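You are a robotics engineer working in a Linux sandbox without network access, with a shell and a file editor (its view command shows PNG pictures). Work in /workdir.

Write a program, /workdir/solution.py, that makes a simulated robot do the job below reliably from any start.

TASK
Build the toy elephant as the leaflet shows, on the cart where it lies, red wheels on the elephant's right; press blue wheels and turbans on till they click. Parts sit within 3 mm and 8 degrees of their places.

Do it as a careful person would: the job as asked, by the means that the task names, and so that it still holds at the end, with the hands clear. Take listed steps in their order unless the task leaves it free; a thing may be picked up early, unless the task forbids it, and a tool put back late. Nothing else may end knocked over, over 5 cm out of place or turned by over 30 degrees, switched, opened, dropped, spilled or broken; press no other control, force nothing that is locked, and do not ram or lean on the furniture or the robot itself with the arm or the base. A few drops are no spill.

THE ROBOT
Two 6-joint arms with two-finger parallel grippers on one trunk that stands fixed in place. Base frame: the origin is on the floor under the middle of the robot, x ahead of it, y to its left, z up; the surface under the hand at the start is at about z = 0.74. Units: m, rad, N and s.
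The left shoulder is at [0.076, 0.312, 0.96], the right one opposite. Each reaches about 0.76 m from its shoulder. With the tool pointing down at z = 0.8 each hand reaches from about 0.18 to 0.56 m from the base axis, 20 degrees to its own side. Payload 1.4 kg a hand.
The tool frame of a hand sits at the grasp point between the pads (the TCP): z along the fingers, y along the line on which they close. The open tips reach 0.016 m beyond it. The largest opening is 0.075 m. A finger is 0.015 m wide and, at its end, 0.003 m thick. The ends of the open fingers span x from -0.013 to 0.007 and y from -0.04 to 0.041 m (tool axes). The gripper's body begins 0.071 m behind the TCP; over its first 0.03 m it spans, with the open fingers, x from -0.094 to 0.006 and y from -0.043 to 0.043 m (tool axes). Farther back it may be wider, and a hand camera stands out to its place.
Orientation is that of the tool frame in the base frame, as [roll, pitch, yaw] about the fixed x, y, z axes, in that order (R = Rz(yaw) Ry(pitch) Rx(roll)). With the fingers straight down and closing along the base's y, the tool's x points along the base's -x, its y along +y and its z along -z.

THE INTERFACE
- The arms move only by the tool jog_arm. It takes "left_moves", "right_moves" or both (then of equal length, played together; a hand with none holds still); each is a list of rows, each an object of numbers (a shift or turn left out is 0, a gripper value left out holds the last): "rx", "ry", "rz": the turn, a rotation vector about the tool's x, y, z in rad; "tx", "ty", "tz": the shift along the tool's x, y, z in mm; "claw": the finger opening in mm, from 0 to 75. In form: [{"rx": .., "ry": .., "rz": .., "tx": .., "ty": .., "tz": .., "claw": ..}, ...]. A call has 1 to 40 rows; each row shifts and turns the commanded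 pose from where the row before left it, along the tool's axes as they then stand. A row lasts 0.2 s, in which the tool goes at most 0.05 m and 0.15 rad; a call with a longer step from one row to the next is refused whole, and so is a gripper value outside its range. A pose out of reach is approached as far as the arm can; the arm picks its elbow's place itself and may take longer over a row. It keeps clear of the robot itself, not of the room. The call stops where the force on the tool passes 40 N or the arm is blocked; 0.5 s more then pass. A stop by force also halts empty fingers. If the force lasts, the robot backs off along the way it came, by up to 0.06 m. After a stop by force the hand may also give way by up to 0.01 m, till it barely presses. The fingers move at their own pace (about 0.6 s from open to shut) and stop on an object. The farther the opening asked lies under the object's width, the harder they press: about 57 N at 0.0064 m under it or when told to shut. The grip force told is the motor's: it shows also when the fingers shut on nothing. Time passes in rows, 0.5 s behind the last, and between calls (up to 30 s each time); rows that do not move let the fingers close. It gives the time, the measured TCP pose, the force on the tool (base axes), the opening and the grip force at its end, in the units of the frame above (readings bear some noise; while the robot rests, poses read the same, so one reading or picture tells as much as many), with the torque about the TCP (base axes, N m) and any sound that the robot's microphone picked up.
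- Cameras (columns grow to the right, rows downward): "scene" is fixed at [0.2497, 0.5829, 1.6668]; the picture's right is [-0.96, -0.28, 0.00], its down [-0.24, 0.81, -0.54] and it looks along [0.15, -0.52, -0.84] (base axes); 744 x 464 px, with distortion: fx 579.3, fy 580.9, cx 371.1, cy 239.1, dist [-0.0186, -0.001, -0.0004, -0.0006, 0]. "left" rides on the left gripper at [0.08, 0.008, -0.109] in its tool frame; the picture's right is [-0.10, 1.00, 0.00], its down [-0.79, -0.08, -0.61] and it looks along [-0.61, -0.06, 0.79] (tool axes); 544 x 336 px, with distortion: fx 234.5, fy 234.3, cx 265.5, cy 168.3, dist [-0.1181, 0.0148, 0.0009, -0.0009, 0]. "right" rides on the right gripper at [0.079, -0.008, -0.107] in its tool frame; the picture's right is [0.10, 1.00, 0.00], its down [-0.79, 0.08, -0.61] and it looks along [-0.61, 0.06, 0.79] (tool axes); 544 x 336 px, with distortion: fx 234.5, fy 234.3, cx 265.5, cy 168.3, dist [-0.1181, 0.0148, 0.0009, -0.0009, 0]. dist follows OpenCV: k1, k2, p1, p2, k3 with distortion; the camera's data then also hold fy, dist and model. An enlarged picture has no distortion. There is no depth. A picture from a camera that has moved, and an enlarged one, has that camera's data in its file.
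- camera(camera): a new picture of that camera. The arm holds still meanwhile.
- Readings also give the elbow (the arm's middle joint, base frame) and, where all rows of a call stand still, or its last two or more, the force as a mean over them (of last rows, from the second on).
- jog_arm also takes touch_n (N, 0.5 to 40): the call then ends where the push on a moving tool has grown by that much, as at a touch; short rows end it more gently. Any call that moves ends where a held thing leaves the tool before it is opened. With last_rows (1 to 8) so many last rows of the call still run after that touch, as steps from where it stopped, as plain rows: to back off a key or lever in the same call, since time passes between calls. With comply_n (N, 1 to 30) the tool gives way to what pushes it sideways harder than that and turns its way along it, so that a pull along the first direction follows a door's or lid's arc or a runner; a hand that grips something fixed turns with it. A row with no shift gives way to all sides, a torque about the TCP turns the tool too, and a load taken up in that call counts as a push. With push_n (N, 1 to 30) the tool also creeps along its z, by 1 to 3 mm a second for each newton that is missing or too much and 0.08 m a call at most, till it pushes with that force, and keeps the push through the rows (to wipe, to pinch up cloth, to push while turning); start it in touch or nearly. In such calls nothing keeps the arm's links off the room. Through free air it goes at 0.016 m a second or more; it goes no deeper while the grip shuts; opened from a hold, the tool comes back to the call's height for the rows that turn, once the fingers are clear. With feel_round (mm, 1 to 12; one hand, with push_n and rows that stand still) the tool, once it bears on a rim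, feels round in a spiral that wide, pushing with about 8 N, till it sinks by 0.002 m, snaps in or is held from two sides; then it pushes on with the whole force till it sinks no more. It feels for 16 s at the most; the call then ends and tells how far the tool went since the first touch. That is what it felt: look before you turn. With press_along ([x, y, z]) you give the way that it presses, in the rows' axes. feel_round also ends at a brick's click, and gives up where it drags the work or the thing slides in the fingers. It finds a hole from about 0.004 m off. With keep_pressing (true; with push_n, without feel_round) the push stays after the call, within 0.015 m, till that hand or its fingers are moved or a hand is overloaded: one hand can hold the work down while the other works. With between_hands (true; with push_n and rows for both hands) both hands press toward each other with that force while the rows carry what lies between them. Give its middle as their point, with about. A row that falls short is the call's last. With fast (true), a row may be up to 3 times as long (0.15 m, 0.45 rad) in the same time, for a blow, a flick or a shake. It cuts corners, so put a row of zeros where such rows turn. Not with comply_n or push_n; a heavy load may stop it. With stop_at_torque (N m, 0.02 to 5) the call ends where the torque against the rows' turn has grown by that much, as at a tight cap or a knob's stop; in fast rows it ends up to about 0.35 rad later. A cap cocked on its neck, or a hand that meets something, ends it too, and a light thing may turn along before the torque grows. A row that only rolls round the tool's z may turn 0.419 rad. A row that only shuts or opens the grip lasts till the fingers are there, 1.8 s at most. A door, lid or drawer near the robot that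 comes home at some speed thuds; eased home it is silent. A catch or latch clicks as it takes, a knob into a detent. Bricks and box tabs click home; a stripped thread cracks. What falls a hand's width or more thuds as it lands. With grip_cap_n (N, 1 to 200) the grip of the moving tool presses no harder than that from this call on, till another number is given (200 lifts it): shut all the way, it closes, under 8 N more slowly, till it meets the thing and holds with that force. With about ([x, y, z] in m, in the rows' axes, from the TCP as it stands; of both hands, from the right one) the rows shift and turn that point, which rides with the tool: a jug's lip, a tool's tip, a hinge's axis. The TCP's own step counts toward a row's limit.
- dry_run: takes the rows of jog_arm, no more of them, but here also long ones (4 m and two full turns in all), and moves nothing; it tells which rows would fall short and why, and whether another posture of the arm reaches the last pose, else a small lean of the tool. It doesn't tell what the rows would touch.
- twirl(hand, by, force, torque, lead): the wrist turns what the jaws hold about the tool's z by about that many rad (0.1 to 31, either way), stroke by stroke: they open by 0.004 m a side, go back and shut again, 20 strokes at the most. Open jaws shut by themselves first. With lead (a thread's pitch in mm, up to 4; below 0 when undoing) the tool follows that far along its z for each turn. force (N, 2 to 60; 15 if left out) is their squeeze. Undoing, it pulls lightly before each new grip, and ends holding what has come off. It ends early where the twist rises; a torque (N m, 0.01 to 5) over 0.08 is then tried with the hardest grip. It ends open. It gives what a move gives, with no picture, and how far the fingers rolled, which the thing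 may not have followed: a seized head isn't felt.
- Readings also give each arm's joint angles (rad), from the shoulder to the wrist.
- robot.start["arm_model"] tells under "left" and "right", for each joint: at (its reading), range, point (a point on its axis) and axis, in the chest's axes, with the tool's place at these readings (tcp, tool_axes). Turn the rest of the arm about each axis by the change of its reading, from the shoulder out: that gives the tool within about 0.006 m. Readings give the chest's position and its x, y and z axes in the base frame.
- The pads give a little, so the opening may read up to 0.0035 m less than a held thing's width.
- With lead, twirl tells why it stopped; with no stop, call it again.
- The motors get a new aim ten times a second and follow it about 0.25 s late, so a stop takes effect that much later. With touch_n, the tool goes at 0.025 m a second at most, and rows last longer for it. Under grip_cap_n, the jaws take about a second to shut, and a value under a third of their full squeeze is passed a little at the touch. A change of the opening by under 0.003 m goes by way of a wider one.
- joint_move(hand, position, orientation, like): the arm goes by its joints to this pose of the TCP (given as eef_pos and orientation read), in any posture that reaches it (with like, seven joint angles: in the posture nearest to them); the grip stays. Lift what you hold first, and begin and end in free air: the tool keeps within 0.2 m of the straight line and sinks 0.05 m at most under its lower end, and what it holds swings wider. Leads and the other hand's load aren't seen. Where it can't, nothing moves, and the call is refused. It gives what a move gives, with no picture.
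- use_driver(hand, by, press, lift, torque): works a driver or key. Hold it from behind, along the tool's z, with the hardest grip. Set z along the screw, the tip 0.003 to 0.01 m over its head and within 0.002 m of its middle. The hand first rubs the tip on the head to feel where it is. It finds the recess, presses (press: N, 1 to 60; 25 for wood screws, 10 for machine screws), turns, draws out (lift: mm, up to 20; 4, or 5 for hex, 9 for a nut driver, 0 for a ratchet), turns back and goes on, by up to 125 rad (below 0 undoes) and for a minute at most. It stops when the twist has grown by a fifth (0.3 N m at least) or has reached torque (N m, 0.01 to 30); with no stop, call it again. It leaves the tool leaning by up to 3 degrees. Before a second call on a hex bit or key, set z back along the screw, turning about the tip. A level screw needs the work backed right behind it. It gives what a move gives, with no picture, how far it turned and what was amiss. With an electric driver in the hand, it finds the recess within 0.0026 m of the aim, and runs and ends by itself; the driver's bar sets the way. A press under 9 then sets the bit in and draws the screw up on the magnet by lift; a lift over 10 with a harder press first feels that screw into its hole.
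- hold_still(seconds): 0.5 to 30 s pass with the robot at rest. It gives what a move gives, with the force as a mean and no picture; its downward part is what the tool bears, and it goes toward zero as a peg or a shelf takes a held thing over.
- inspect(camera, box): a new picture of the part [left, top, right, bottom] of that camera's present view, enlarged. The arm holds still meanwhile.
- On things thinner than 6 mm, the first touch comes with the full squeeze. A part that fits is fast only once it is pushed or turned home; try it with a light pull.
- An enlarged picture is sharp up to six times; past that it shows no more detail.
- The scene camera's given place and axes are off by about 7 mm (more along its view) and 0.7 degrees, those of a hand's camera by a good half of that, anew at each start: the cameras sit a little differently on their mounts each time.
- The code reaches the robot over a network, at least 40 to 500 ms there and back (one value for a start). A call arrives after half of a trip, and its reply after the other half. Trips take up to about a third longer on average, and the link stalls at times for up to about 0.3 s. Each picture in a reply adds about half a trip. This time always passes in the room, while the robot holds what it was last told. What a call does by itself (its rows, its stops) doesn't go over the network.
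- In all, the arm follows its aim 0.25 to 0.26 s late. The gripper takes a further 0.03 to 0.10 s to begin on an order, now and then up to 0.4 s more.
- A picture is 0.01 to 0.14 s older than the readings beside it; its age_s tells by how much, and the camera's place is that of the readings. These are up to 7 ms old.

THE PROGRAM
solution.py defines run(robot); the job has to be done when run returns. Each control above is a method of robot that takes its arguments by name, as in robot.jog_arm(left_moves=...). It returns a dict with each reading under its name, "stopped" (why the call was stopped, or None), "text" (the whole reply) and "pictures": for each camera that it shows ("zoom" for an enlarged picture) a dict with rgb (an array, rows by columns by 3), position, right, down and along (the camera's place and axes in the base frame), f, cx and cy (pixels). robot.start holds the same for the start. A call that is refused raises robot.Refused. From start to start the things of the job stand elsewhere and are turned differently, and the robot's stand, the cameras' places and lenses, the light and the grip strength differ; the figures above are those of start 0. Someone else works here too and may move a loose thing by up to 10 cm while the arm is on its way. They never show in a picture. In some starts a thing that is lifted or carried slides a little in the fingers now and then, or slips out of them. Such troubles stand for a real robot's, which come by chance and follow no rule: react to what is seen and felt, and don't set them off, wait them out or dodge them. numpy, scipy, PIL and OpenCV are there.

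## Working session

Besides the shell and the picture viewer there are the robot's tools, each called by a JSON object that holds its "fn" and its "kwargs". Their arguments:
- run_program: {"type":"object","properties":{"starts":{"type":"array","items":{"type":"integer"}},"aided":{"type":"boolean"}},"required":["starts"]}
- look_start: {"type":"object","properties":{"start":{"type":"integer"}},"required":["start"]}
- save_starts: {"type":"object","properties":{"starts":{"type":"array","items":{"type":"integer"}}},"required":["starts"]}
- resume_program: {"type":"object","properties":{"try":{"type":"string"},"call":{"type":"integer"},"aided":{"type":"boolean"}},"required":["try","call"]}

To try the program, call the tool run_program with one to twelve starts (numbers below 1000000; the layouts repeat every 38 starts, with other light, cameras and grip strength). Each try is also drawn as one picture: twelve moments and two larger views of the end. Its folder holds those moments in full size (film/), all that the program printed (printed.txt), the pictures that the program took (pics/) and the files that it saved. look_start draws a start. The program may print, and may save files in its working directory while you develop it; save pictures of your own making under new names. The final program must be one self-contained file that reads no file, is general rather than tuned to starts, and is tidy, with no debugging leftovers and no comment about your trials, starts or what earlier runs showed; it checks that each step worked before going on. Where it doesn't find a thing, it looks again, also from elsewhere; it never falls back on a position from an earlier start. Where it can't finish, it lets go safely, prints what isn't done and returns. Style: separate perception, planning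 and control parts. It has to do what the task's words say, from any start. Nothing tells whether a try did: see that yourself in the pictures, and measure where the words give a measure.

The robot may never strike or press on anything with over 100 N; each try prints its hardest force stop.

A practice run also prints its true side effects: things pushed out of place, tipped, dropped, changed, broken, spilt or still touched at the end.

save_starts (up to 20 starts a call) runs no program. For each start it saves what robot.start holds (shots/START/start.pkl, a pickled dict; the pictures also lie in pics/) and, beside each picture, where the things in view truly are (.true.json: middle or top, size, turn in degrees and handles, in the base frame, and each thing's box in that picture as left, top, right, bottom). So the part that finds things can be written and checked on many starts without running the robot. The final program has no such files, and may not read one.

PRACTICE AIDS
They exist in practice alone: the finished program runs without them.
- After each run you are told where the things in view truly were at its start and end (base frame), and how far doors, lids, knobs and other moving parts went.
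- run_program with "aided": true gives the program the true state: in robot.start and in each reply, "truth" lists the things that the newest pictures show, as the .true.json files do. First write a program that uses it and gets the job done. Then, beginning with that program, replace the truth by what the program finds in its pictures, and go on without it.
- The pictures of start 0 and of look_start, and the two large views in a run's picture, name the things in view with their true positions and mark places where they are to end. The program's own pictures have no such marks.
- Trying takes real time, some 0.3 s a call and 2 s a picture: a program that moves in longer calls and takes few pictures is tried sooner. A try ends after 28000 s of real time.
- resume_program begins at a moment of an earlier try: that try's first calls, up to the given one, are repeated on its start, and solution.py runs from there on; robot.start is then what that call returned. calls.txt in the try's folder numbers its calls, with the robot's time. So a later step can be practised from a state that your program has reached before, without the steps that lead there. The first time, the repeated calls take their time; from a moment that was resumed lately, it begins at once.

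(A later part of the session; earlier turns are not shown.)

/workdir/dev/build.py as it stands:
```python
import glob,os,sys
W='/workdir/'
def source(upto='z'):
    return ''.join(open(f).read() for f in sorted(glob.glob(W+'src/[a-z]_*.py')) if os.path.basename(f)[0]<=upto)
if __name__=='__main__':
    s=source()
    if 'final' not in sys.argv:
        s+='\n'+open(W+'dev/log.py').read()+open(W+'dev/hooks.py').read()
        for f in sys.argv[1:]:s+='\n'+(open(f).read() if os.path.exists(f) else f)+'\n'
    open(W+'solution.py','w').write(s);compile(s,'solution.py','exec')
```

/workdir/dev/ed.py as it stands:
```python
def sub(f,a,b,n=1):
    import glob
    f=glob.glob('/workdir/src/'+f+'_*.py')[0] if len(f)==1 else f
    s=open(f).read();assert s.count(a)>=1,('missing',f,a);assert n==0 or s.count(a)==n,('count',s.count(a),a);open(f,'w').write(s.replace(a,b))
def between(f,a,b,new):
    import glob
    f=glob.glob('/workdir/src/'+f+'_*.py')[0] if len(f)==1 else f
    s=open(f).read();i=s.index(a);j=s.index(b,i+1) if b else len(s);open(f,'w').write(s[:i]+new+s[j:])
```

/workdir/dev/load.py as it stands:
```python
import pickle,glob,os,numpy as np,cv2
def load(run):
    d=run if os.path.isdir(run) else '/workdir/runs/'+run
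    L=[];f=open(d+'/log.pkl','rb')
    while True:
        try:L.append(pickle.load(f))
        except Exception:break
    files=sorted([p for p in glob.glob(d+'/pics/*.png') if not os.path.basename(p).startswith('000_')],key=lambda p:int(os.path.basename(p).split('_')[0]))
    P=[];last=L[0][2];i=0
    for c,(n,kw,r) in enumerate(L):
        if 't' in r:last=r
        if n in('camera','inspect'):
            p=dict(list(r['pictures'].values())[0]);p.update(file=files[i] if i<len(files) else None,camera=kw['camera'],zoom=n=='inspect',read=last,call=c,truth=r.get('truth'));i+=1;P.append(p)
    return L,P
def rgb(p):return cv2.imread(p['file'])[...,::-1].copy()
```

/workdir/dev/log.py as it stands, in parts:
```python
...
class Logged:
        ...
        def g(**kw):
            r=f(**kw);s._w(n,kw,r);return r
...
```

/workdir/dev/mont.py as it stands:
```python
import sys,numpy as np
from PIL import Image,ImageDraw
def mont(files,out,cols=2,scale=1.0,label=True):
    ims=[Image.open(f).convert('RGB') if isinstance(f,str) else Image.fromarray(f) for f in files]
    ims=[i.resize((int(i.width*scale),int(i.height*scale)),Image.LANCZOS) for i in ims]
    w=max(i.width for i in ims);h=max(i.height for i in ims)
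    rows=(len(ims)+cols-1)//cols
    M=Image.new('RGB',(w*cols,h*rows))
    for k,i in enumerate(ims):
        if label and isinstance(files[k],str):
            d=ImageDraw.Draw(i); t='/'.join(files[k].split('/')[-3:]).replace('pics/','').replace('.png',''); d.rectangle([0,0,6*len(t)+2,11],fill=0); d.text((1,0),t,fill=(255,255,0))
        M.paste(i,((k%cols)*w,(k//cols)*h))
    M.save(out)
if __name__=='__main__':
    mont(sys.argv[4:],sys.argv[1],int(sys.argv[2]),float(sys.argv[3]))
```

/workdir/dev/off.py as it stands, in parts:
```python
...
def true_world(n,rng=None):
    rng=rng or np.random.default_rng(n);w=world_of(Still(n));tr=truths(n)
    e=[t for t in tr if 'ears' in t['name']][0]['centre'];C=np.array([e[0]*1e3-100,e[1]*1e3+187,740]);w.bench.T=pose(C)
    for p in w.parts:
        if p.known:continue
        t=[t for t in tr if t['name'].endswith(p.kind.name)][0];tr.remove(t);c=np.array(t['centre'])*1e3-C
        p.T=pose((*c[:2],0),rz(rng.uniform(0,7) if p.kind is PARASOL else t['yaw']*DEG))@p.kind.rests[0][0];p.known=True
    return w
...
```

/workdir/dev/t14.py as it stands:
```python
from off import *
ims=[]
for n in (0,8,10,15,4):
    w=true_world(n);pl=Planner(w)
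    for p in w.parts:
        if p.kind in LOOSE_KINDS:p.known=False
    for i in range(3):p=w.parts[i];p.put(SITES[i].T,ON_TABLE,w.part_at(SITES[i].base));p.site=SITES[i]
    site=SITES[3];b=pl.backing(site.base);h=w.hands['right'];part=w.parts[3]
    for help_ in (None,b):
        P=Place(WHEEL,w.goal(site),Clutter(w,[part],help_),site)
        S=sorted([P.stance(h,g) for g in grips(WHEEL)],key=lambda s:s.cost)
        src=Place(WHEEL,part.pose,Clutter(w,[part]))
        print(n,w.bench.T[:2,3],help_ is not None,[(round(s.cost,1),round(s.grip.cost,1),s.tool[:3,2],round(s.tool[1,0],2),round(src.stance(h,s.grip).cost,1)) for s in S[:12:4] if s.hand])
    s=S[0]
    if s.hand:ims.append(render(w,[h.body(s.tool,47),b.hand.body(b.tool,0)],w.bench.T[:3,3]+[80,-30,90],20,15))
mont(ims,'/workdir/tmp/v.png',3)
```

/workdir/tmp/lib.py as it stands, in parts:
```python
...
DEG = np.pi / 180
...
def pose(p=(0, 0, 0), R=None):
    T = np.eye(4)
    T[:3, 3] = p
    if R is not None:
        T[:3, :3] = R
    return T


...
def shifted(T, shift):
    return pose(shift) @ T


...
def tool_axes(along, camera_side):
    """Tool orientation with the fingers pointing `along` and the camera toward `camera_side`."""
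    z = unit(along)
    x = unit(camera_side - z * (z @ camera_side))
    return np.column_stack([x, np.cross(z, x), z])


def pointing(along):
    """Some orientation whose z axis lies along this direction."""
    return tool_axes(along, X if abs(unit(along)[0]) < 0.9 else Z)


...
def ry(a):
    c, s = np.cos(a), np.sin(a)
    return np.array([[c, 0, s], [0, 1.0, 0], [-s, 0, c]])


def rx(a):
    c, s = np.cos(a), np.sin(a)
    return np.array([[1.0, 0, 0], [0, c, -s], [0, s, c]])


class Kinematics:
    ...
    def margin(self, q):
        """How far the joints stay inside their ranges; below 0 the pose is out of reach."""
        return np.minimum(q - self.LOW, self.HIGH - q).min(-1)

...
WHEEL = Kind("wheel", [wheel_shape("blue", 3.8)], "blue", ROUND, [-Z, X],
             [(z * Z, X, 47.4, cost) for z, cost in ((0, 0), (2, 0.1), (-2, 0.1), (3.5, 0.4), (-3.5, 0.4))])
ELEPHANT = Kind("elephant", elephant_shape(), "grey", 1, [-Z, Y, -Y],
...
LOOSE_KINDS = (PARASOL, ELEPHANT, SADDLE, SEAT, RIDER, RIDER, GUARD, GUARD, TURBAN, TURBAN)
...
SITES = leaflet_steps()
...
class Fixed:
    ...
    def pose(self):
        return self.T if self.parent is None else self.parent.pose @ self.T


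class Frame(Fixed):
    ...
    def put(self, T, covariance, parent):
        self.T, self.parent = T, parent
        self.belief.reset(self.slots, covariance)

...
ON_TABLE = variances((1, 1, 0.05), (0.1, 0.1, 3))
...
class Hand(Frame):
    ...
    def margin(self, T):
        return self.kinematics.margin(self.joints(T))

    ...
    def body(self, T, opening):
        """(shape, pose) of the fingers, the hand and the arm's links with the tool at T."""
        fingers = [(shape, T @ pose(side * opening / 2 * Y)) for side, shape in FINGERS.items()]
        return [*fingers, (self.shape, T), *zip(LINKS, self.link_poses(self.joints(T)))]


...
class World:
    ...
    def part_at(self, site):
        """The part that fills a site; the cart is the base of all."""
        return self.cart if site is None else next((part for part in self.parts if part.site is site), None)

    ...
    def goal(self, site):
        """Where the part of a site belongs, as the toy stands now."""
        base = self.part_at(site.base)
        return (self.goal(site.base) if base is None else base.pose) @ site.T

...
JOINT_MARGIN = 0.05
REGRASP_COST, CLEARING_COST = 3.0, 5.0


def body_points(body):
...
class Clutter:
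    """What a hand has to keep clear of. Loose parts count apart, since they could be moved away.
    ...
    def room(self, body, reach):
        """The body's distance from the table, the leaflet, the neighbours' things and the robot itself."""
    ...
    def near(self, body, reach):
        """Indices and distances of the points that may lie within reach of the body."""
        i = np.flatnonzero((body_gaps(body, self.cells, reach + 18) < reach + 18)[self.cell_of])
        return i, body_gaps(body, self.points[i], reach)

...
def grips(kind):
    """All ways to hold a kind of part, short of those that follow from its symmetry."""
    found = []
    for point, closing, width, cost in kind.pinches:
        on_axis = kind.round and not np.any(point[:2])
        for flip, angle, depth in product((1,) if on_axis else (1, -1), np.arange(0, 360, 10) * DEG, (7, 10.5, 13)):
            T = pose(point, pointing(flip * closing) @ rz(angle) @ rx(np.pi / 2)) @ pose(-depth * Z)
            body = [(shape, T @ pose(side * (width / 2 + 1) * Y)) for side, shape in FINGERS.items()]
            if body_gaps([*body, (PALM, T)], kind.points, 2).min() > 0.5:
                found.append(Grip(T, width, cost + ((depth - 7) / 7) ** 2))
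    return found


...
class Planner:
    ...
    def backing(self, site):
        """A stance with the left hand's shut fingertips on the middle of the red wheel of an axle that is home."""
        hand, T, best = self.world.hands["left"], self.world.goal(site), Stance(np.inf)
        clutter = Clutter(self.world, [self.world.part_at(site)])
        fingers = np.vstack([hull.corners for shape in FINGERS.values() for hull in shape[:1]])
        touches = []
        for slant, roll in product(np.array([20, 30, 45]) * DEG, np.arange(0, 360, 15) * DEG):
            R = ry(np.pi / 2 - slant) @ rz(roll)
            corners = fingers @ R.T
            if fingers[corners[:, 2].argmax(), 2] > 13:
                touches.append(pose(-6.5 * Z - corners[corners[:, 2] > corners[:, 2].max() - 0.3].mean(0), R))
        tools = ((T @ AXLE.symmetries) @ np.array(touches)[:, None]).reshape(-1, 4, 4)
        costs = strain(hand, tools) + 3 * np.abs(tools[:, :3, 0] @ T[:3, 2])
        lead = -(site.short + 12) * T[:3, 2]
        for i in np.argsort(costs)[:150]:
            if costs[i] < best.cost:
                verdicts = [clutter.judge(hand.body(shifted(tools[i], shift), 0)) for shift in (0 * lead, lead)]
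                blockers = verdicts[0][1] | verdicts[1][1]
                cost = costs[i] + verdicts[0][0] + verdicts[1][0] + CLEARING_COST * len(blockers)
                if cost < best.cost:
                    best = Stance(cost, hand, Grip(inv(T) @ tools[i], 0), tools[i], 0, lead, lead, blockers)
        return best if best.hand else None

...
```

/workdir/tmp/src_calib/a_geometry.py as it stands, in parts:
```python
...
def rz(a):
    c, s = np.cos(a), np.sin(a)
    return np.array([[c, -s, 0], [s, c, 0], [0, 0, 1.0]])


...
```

View /workdir/tmp/v.png

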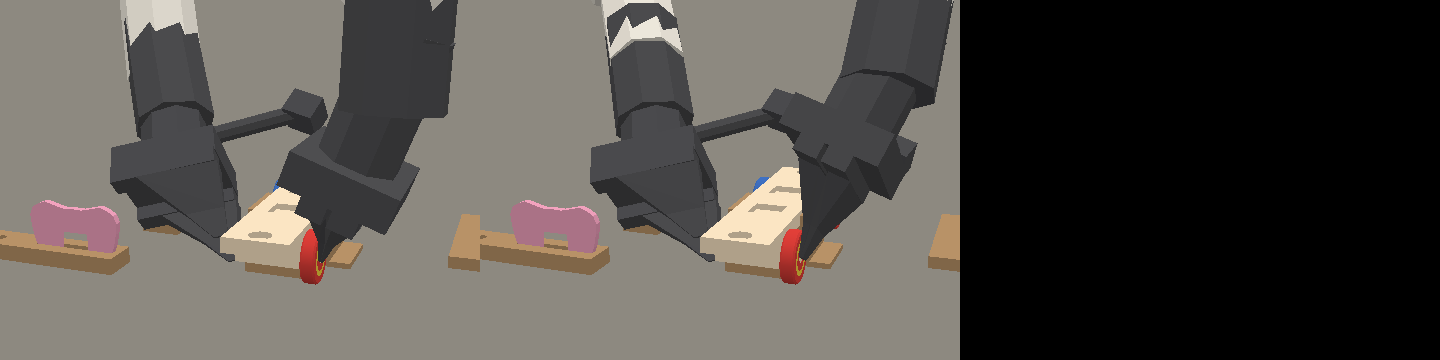

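```bash
cd /workdir/dev && cat > t15.py <<'E'
from off import *
for n in (8,15):
    w=true_world(n);pl=Planner(w)
    for p in w.parts:
        if p.kind in LOOSE_KINDS:p.known=False
    for i in range(3):p=w.parts[i];p.put(SITES[i].T,ON_TABLE,w.part_at(SITES[i].base));p.site=SITES[i]
    site=SITES[3];b=pl.backing(site.base);h=w.hands['right'];part=w.parts[3];G=w.goal(site);c=Clutter(w,[part],b)
    for side in (-1,1):
      for th in (20,30,40,50,60):
        for ph in (0,15,30,45):
            R=ry(-ph*DEG)@rx(th*DEG)@tool_axes(-Z,side*Y);T=pose(G[:3,3]-3.5*Y,R)@pose(-10.5*Z)
            o=[]
            for d in (0,25):
                Td=shifted(T,-d*Y);body=h.body(Td,57);i,g=c.near(body,15)
                o.append(f"m{h.margin(Td):.2f} room{c.room(body,15):.1f} gap{g.min(initial=15):.1f}@{c.owners[i[g.argmin()]] if len(g) else ''}")
            print(n,side,th,ph,*o)
E
python t15.py
```

```text
8 -1 20 0 m-0.03 room-21.5 gap-1.7@4 m0.29 room2.0 gap15.0@0
8 -1 20 15 m0.63 room-17.9 gap-4.0@4 m0.78 room-2.9 gap6.9@0
8 -1 20 30 m0.96 room-20.3 gap-6.0@0 m1.08 room-1.4 gap-1.5@0
8 -1 20 45 m1.14 room-6.9 gap-11.4@4 m1.12 room1.0 gap-7.7@0
8 -1 30 0 m0.46 room-6.8 gap-1.5@4 m0.60 room15.0 gap15.0@0
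8 -1 30 15 m0.87 room-8.9 gap-2.9@4 m0.98 room12.3 gap11.1@0
8 -1 30 30 m1.14 room-3.7 gap-5.5@4 m1.15 room5.8 gap6.6@0
8 -1 30 45 m1.08 room0.7 gap-7.5@4 m1.02 room0.7 gap-0.8@0
8 -1 40 0 m0.72 room12.7 gap-4.5@8 m0.82 room15.0 gap-8.1@8
8 -1 40 15 m1.04 room11.0 gap-0.4@8 m1.13 room12.1 gap-3.0@8
8 -1 40 30 m1.16 room5.5 gap-4.7@0 m1.13 room5.5 gap3.9@8
8 -1 40 45 m0.89 room0.5 gap-7.7@0 m0.83 room0.5 gap7.0@0
8 -1 50 0 m0.85 room15.0 gap-10.5@8 m0.83 room15.0 gap-10.7@8
8 -1 50 15 m1.00 room12.0 gap-5.4@8 m0.97 room12.0 gap-8.6@8
8 -1 50 30 m1.04 room5.5 gap-1.9@8 m1.01 room5.5 gap-6.5@8
8 -1 50 45 m0.71 room0.5 gap-1.2@0 m0.67 room0.5 gap-3.4@8
8 -1 60 0 m0.71 room-5.3 gap-16.3@3 m0.68 room-5.3 gap-16.3@3
8 -1 60 15 m0.84 room-6.4 gap-16.0@3 m0.81 room-6.4 gap-16.6@3
8 -1 60 30 m0.84 room-5.4 gap-14.6@3 m0.81 room-5.4 gap-14.6@3
8 -1 60 45 m0.55 room-2.5 gap-14.4@8 m0.52 room-2.5 gap-12.9@3
8 1 20 0 m-0.16 room10.1 gap3.0@8 m-0.12 room15.0 gap4.2@8
8 1 20 15 m-0.16 room12.7 gap-0.4@8 m-0.12 room12.7 gap1.2@8
8 1 20 30 m-0.13 room6.1 gap3.7@8 m-0.09 room6.1 gap5.8@8
8 1 20 45 m-0.05 room0.9 gap4.3@4 m-0.02 room0.9 gap12.2@8
8 1 30 0 m-0.16 room15.0 gap-11.5@8 m-0.11 room15.0 gap-9.1@8
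8 1 30 15 m-0.14 room12.1 gap-8.6@8 m-0.10 room12.1 gap-5.2@8
8 1 30 30 m-0.08 room3.5 gap-6.9@8 m-0.05 room3.5 gap-5.7@8
8 1 30 45 m0.01 room-8.0 gap-4.3@8 m0.04 room-8.0 gap-2.6@8
8 1 40 0 m-0.18 room10.5 gap-16.9@8 m-0.13 room10.5 gap-16.9@8
8 1 40 15 m-0.14 room-2.3 gap-16.9@8 m-0.09 room-2.3 gap-17.0@8
8 1 40 30 m-0.06 room-13.3 gap-16.5@8 m-0.03 room-13.3 gap-14.9@8
8 1 40 45 m0.04 room-21.8 gap-11.8@8 m0.07 room-21.8 gap-9.1@8
8 1 50 0 m-0.23 room-8.5 gap-16.9@8 m-0.18 room-8.5 gap-17.0@8
8 1 50 15 m-0.16 room-20.7 gap-17.0@8 m-0.11 room-20.7 gap-16.8@8
8 1 50 30 m-0.07 room-29.8 gap-16.8@8 m-0.03 room-29.8 gap-16.8@8
8 1 50 45 m0.05 room-35.2 gap-16.0@8 m0.08 room-35.2 gap-16.5@8
8 1 60 0 m-0.34 room-26.6 gap-18.0@8 m-0.27 room-26.6 gap-18.0@8
8 1 60 15 m-0.23 room-38.1 gap-17.0@8 m-0.18 room-38.1 gap-17.0@3
8 1 60 30 m-0.10 room-45.5 gap-16.9@3 m-0.06 room-45.5 gap-17.0@8
8 1 60 45 m0.03 room-48.0 gap-17.0@8 m0.06 room-48.0 gap-17.0@3
15 -1 20 0 m-0.26 room-21.5 gap-1.7@4 m-0.26 room2.0 gap15.0@0
15 -1 20 15 m-0.26 room-17.9 gap-4.0@4 m-0.26 room-2.9 gap6.9@0
15 -1 20 30 m0.34 room-20.3 gap-6.0@0 m0.55 room-1.4 gap-1.5@0
15 -1 20 45 m0.69 room-6.9 gap-11.4@4 m0.85 room1.0 gap-7.7@0
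15 -1 30 0 m-0.26 room-6.8 gap-1.5@4 m-0.26 room15.0 gap15.0@0
15 -1 30 15 m0.12 room-8.9 gap-2.9@4 m0.38 room12.3 gap11.1@0
15 -1 30 30 m0.64 room-3.7 gap-5.5@4 m0.78 room5.8 gap6.6@0
15 -1 30 45 m0.90 room0.7 gap-7.5@4 m1.02 room0.7 gap-0.8@0
15 -1 40 0 m-0.26 room12.7 gap-4.5@8 m0.02 room15.0 gap-8.1@8
15 -1 40 15 m0.48 room11.0 gap-0.4@8 m0.63 room12.1 gap-3.0@8
15 -1 40 30 m0.82 room5.5 gap-4.7@0 m0.94 room5.5 gap3.9@8
15 -1 40 45 m1.02 room0.5 gap-7.7@0 m1.02 room0.5 gap7.0@0
15 -1 50 0 m0.25 room15.0 gap-10.5@8 m0.42 room15.0 gap-10.7@8
15 -1 50 15 m0.69 room12.0 gap-5.4@8 m0.80 room12.0 gap-8.6@8
15 -1 50 30 m0.94 room5.5 gap-1.9@8 m1.05 room5.5 gap-6.5@8
15 -1 50 45 m0.94 room0.5 gap-1.2@0 m0.89 room0.5 gap-3.4@8
15 -1 60 0 m0.53 room-5.3 gap-16.3@3 m0.65 room-5.3 gap-16.3@3
15 -1 60 15 m0.81 room-6.4 gap-16.0@3 m0.83 room-6.4 gap-16.6@3
15 -1 60 30 m0.98 room-5.4 gap-14.6@3 m0.95 room-5.4 gap-14.6@3
15 -1 60 45 m0.79 room-2.5 gap-14.4@8 m0.74 room-2.5 gap-12.9@3
15 1 20 0 m-0.26 room10.1 gap3.0@8 m-0.18 room15.0 gap4.2@8
15 1 20 15 m-0.18 room12.7 gap-0.4@8 m-0.14 room12.7 gap1.2@8
15 1 20 30 m-0.13 room6.1 gap3.7@8 m-0.10 room6.1 gap5.8@8
15 1 20 45 m-0.05 room0.9 gap4.3@4 m-0.02 room0.9 gap12.2@8
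15 1 30 0 m-0.19 room15.0 gap-11.5@8 m-0.15 room15.0 gap-9.1@8
15 1 30 15 m-0.16 room12.1 gap-8.6@8 m-0.12 room12.1 gap-5.2@8
15 1 30 30 m-0.10 room3.5 gap-6.9@8 m-0.07 room3.5 gap-5.7@8
15 1 30 45 m-0.00 room-8.0 gap-4.3@8 m0.02 room-8.0 gap-2.6@8
15 1 40 0 m-0.22 room10.5 gap-16.9@8 m-0.17 room10.5 gap-16.9@8
15 1 40 15 m-0.16 room-2.3 gap-16.9@8 m-0.13 room-2.3 gap-17.0@8
15 1 40 30 m-0.08 room-13.3 gap-16.5@8 m-0.05 room-13.3 gap-14.9@8
15 1 40 45 m0.02 room-21.8 gap-11.8@8 m0.05 room-21.8 gap-9.1@8
15 1 50 0 m-0.28 room-8.5 gap-16.9@8 m-0.23 room-8.5 gap-17.0@8
15 1 50 15 m-0.19 room-20.7 gap-17.0@8 m-0.15 room-20.7 gap-16.8@8
15 1 50 30 m-0.09 room-29.8 gap-16.8@8 m-0.06 room-29.8 gap-16.8@8
15 1 50 45 m0.03 room-35.2 gap-16.0@8 m0.05 room-35.2 gap-16.5@8
15 1 60 0 m-0.38 room-26.6 gap-18.0@8 m-0.33 room-26.6 gap-18.0@8
15 1 60 15 m-0.26 room-38.1 gap-17.0@8 m-0.22 room-38.1 gap-17.0@3
15 1 60 30 m-0.13 room-45.5 gap-16.9@3 m-0.10 room-45.5 gap-17.0@8
15 1 60 45 m0.01 room-48.0 gap-17.0@8 m0.03 room-48.0 gap-17.0@3
```

```bash
cd /workdir/dev && cat > /tmp/e1.py <<'E'
from ed import *
sub('c','''[(z * Z, X, 47.4, cost) for z, cost in ((0, 0), (2, 0.1), (-2, 0.1), (3.5, 0.4), (-3.5, 0.4))])''','''[(z * Z, X, 47.4, cost) for z, cost in ((0, 0), (2.5, 0.1), (4.9, 0.3))])''')
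sub('g','''        for flip, angle, depth in product((1,) if on_axis else (1, -1), np.arange(0, 360, 10) * DEG, (7, 10.5, 13)):
            T = pose(point, pointing(flip * closing) @ rz(angle) @ rx(np.pi / 2)) @ pose(-depth * Z)
''','''        angles = np.arange(0, 360, 5 if kind is WHEEL else 10) * DEG
        for flip, angle, (x, z, weakness) in product((1,) if on_axis else (1, -1), angles, PAD_POINTS):
            T = pose(point, pointing(flip * closing) @ rz(angle) @ rx(np.pi / 2)) @ pose((-x, 0, -z))
''')
sub('g','cost + ((depth - 7) / 7) ** 2))','cost + weakness))')
sub('g','REGRASP_COST, CLEARING_COST = 3.0, 5.0\n','REGRASP_COST, CLEARING_COST = 3.0, 5.0\nPAD_POINTS = ((0, 7, 0), (0, 10.5, 0.25), (0, 13, 0.75), (-6, 7, 0.3))\n')
sub('g','np.array([20, 30, 45]) * DEG, np.arange(0, 360, 15)','np.array([32, 40, 48]) * DEG, np.arange(0, 360, 15)')
E
PYTHONPATH=. python /tmp/e1.py; python t14.py 2>&1 | sed 's/np.float64//g; s/array//g'
```

```text
0 [433.  80.] False [((0.6), 1.1, ([-0.  ,  0.57, -0.82]), (-0.82), (0.3)), ((1.5), 1.1, ([-0.  ,  0.5 , -0.87]), (-0.87), (0.2)), ((3.0), 0.6, ([ 0.66,  0.34, -0.66]), (0.94), (0.7))]
0 [433.  80.] True [((0.6), 1.1, ([-0.  ,  0.57, -0.82]), (-0.82), (0.3)), ((1.5), 1.1, ([-0.  ,  0.5 , -0.87]), (-0.87), (0.2)), ((3.0), 0.6, ([ 0.66,  0.34, -0.66]), (0.94), (0.7))]
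8 [383. 130.] False [((0.6), 1.1, ([-0.  ,  0.57, -0.82]), (-0.82), (0.3)), ((1.5), 1.1, ([-0.  ,  0.5 , -0.87]), (-0.87), (0.2))]
8 [383. 130.] True [((0.6), 1.1, ([-0.  ,  0.57, -0.82]), (-0.82), (0.3)), ((1.5), 1.1, ([-0.  ,  0.5 , -0.87]), (-0.87), (0.2))]
10 [383. 180.] False [((0.7), 1.1, ([-0.  ,  0.57, -0.82]), (-0.82), (0.3))]
10 [383. 180.] True [((0.7), 1.1, ([-0.  ,  0.57, -0.82]), (-0.82), (0.3))]
15 [433. 180.] False [((1.2), 1.1, ([ 0.21,  0.57, -0.79]), (-0.82), (0.3))]
15 [433. 180.] True [((1.2), 1.1, ([ 0.21,  0.57, -0.79]), (-0.82), (0.3))]
4 [533. 130.] False [((2.4), 1.1, ([ 0.66,  0.34, -0.66]), (0.94), (0.8)), ((2.9), 0.3, ([ 0.66,  0.34, -0.66]), (0.94), (0.9)), ((3.0), 0.3, ([ 0.68,  0.26, -0.68]), (0.97), (1.0))]
4 [533. 130.] True [((2.4), 1.1, ([ 0.66,  0.34, -0.66]), (0.94), (0.8)), ((2.9), 0.3, ([ 0.66,  0.34, -0.66]), (0.94), (0.9)), ((3.0), 0.3, ([ 0.68,  0.26, -0.68]), (0.97), (1.0))]
```

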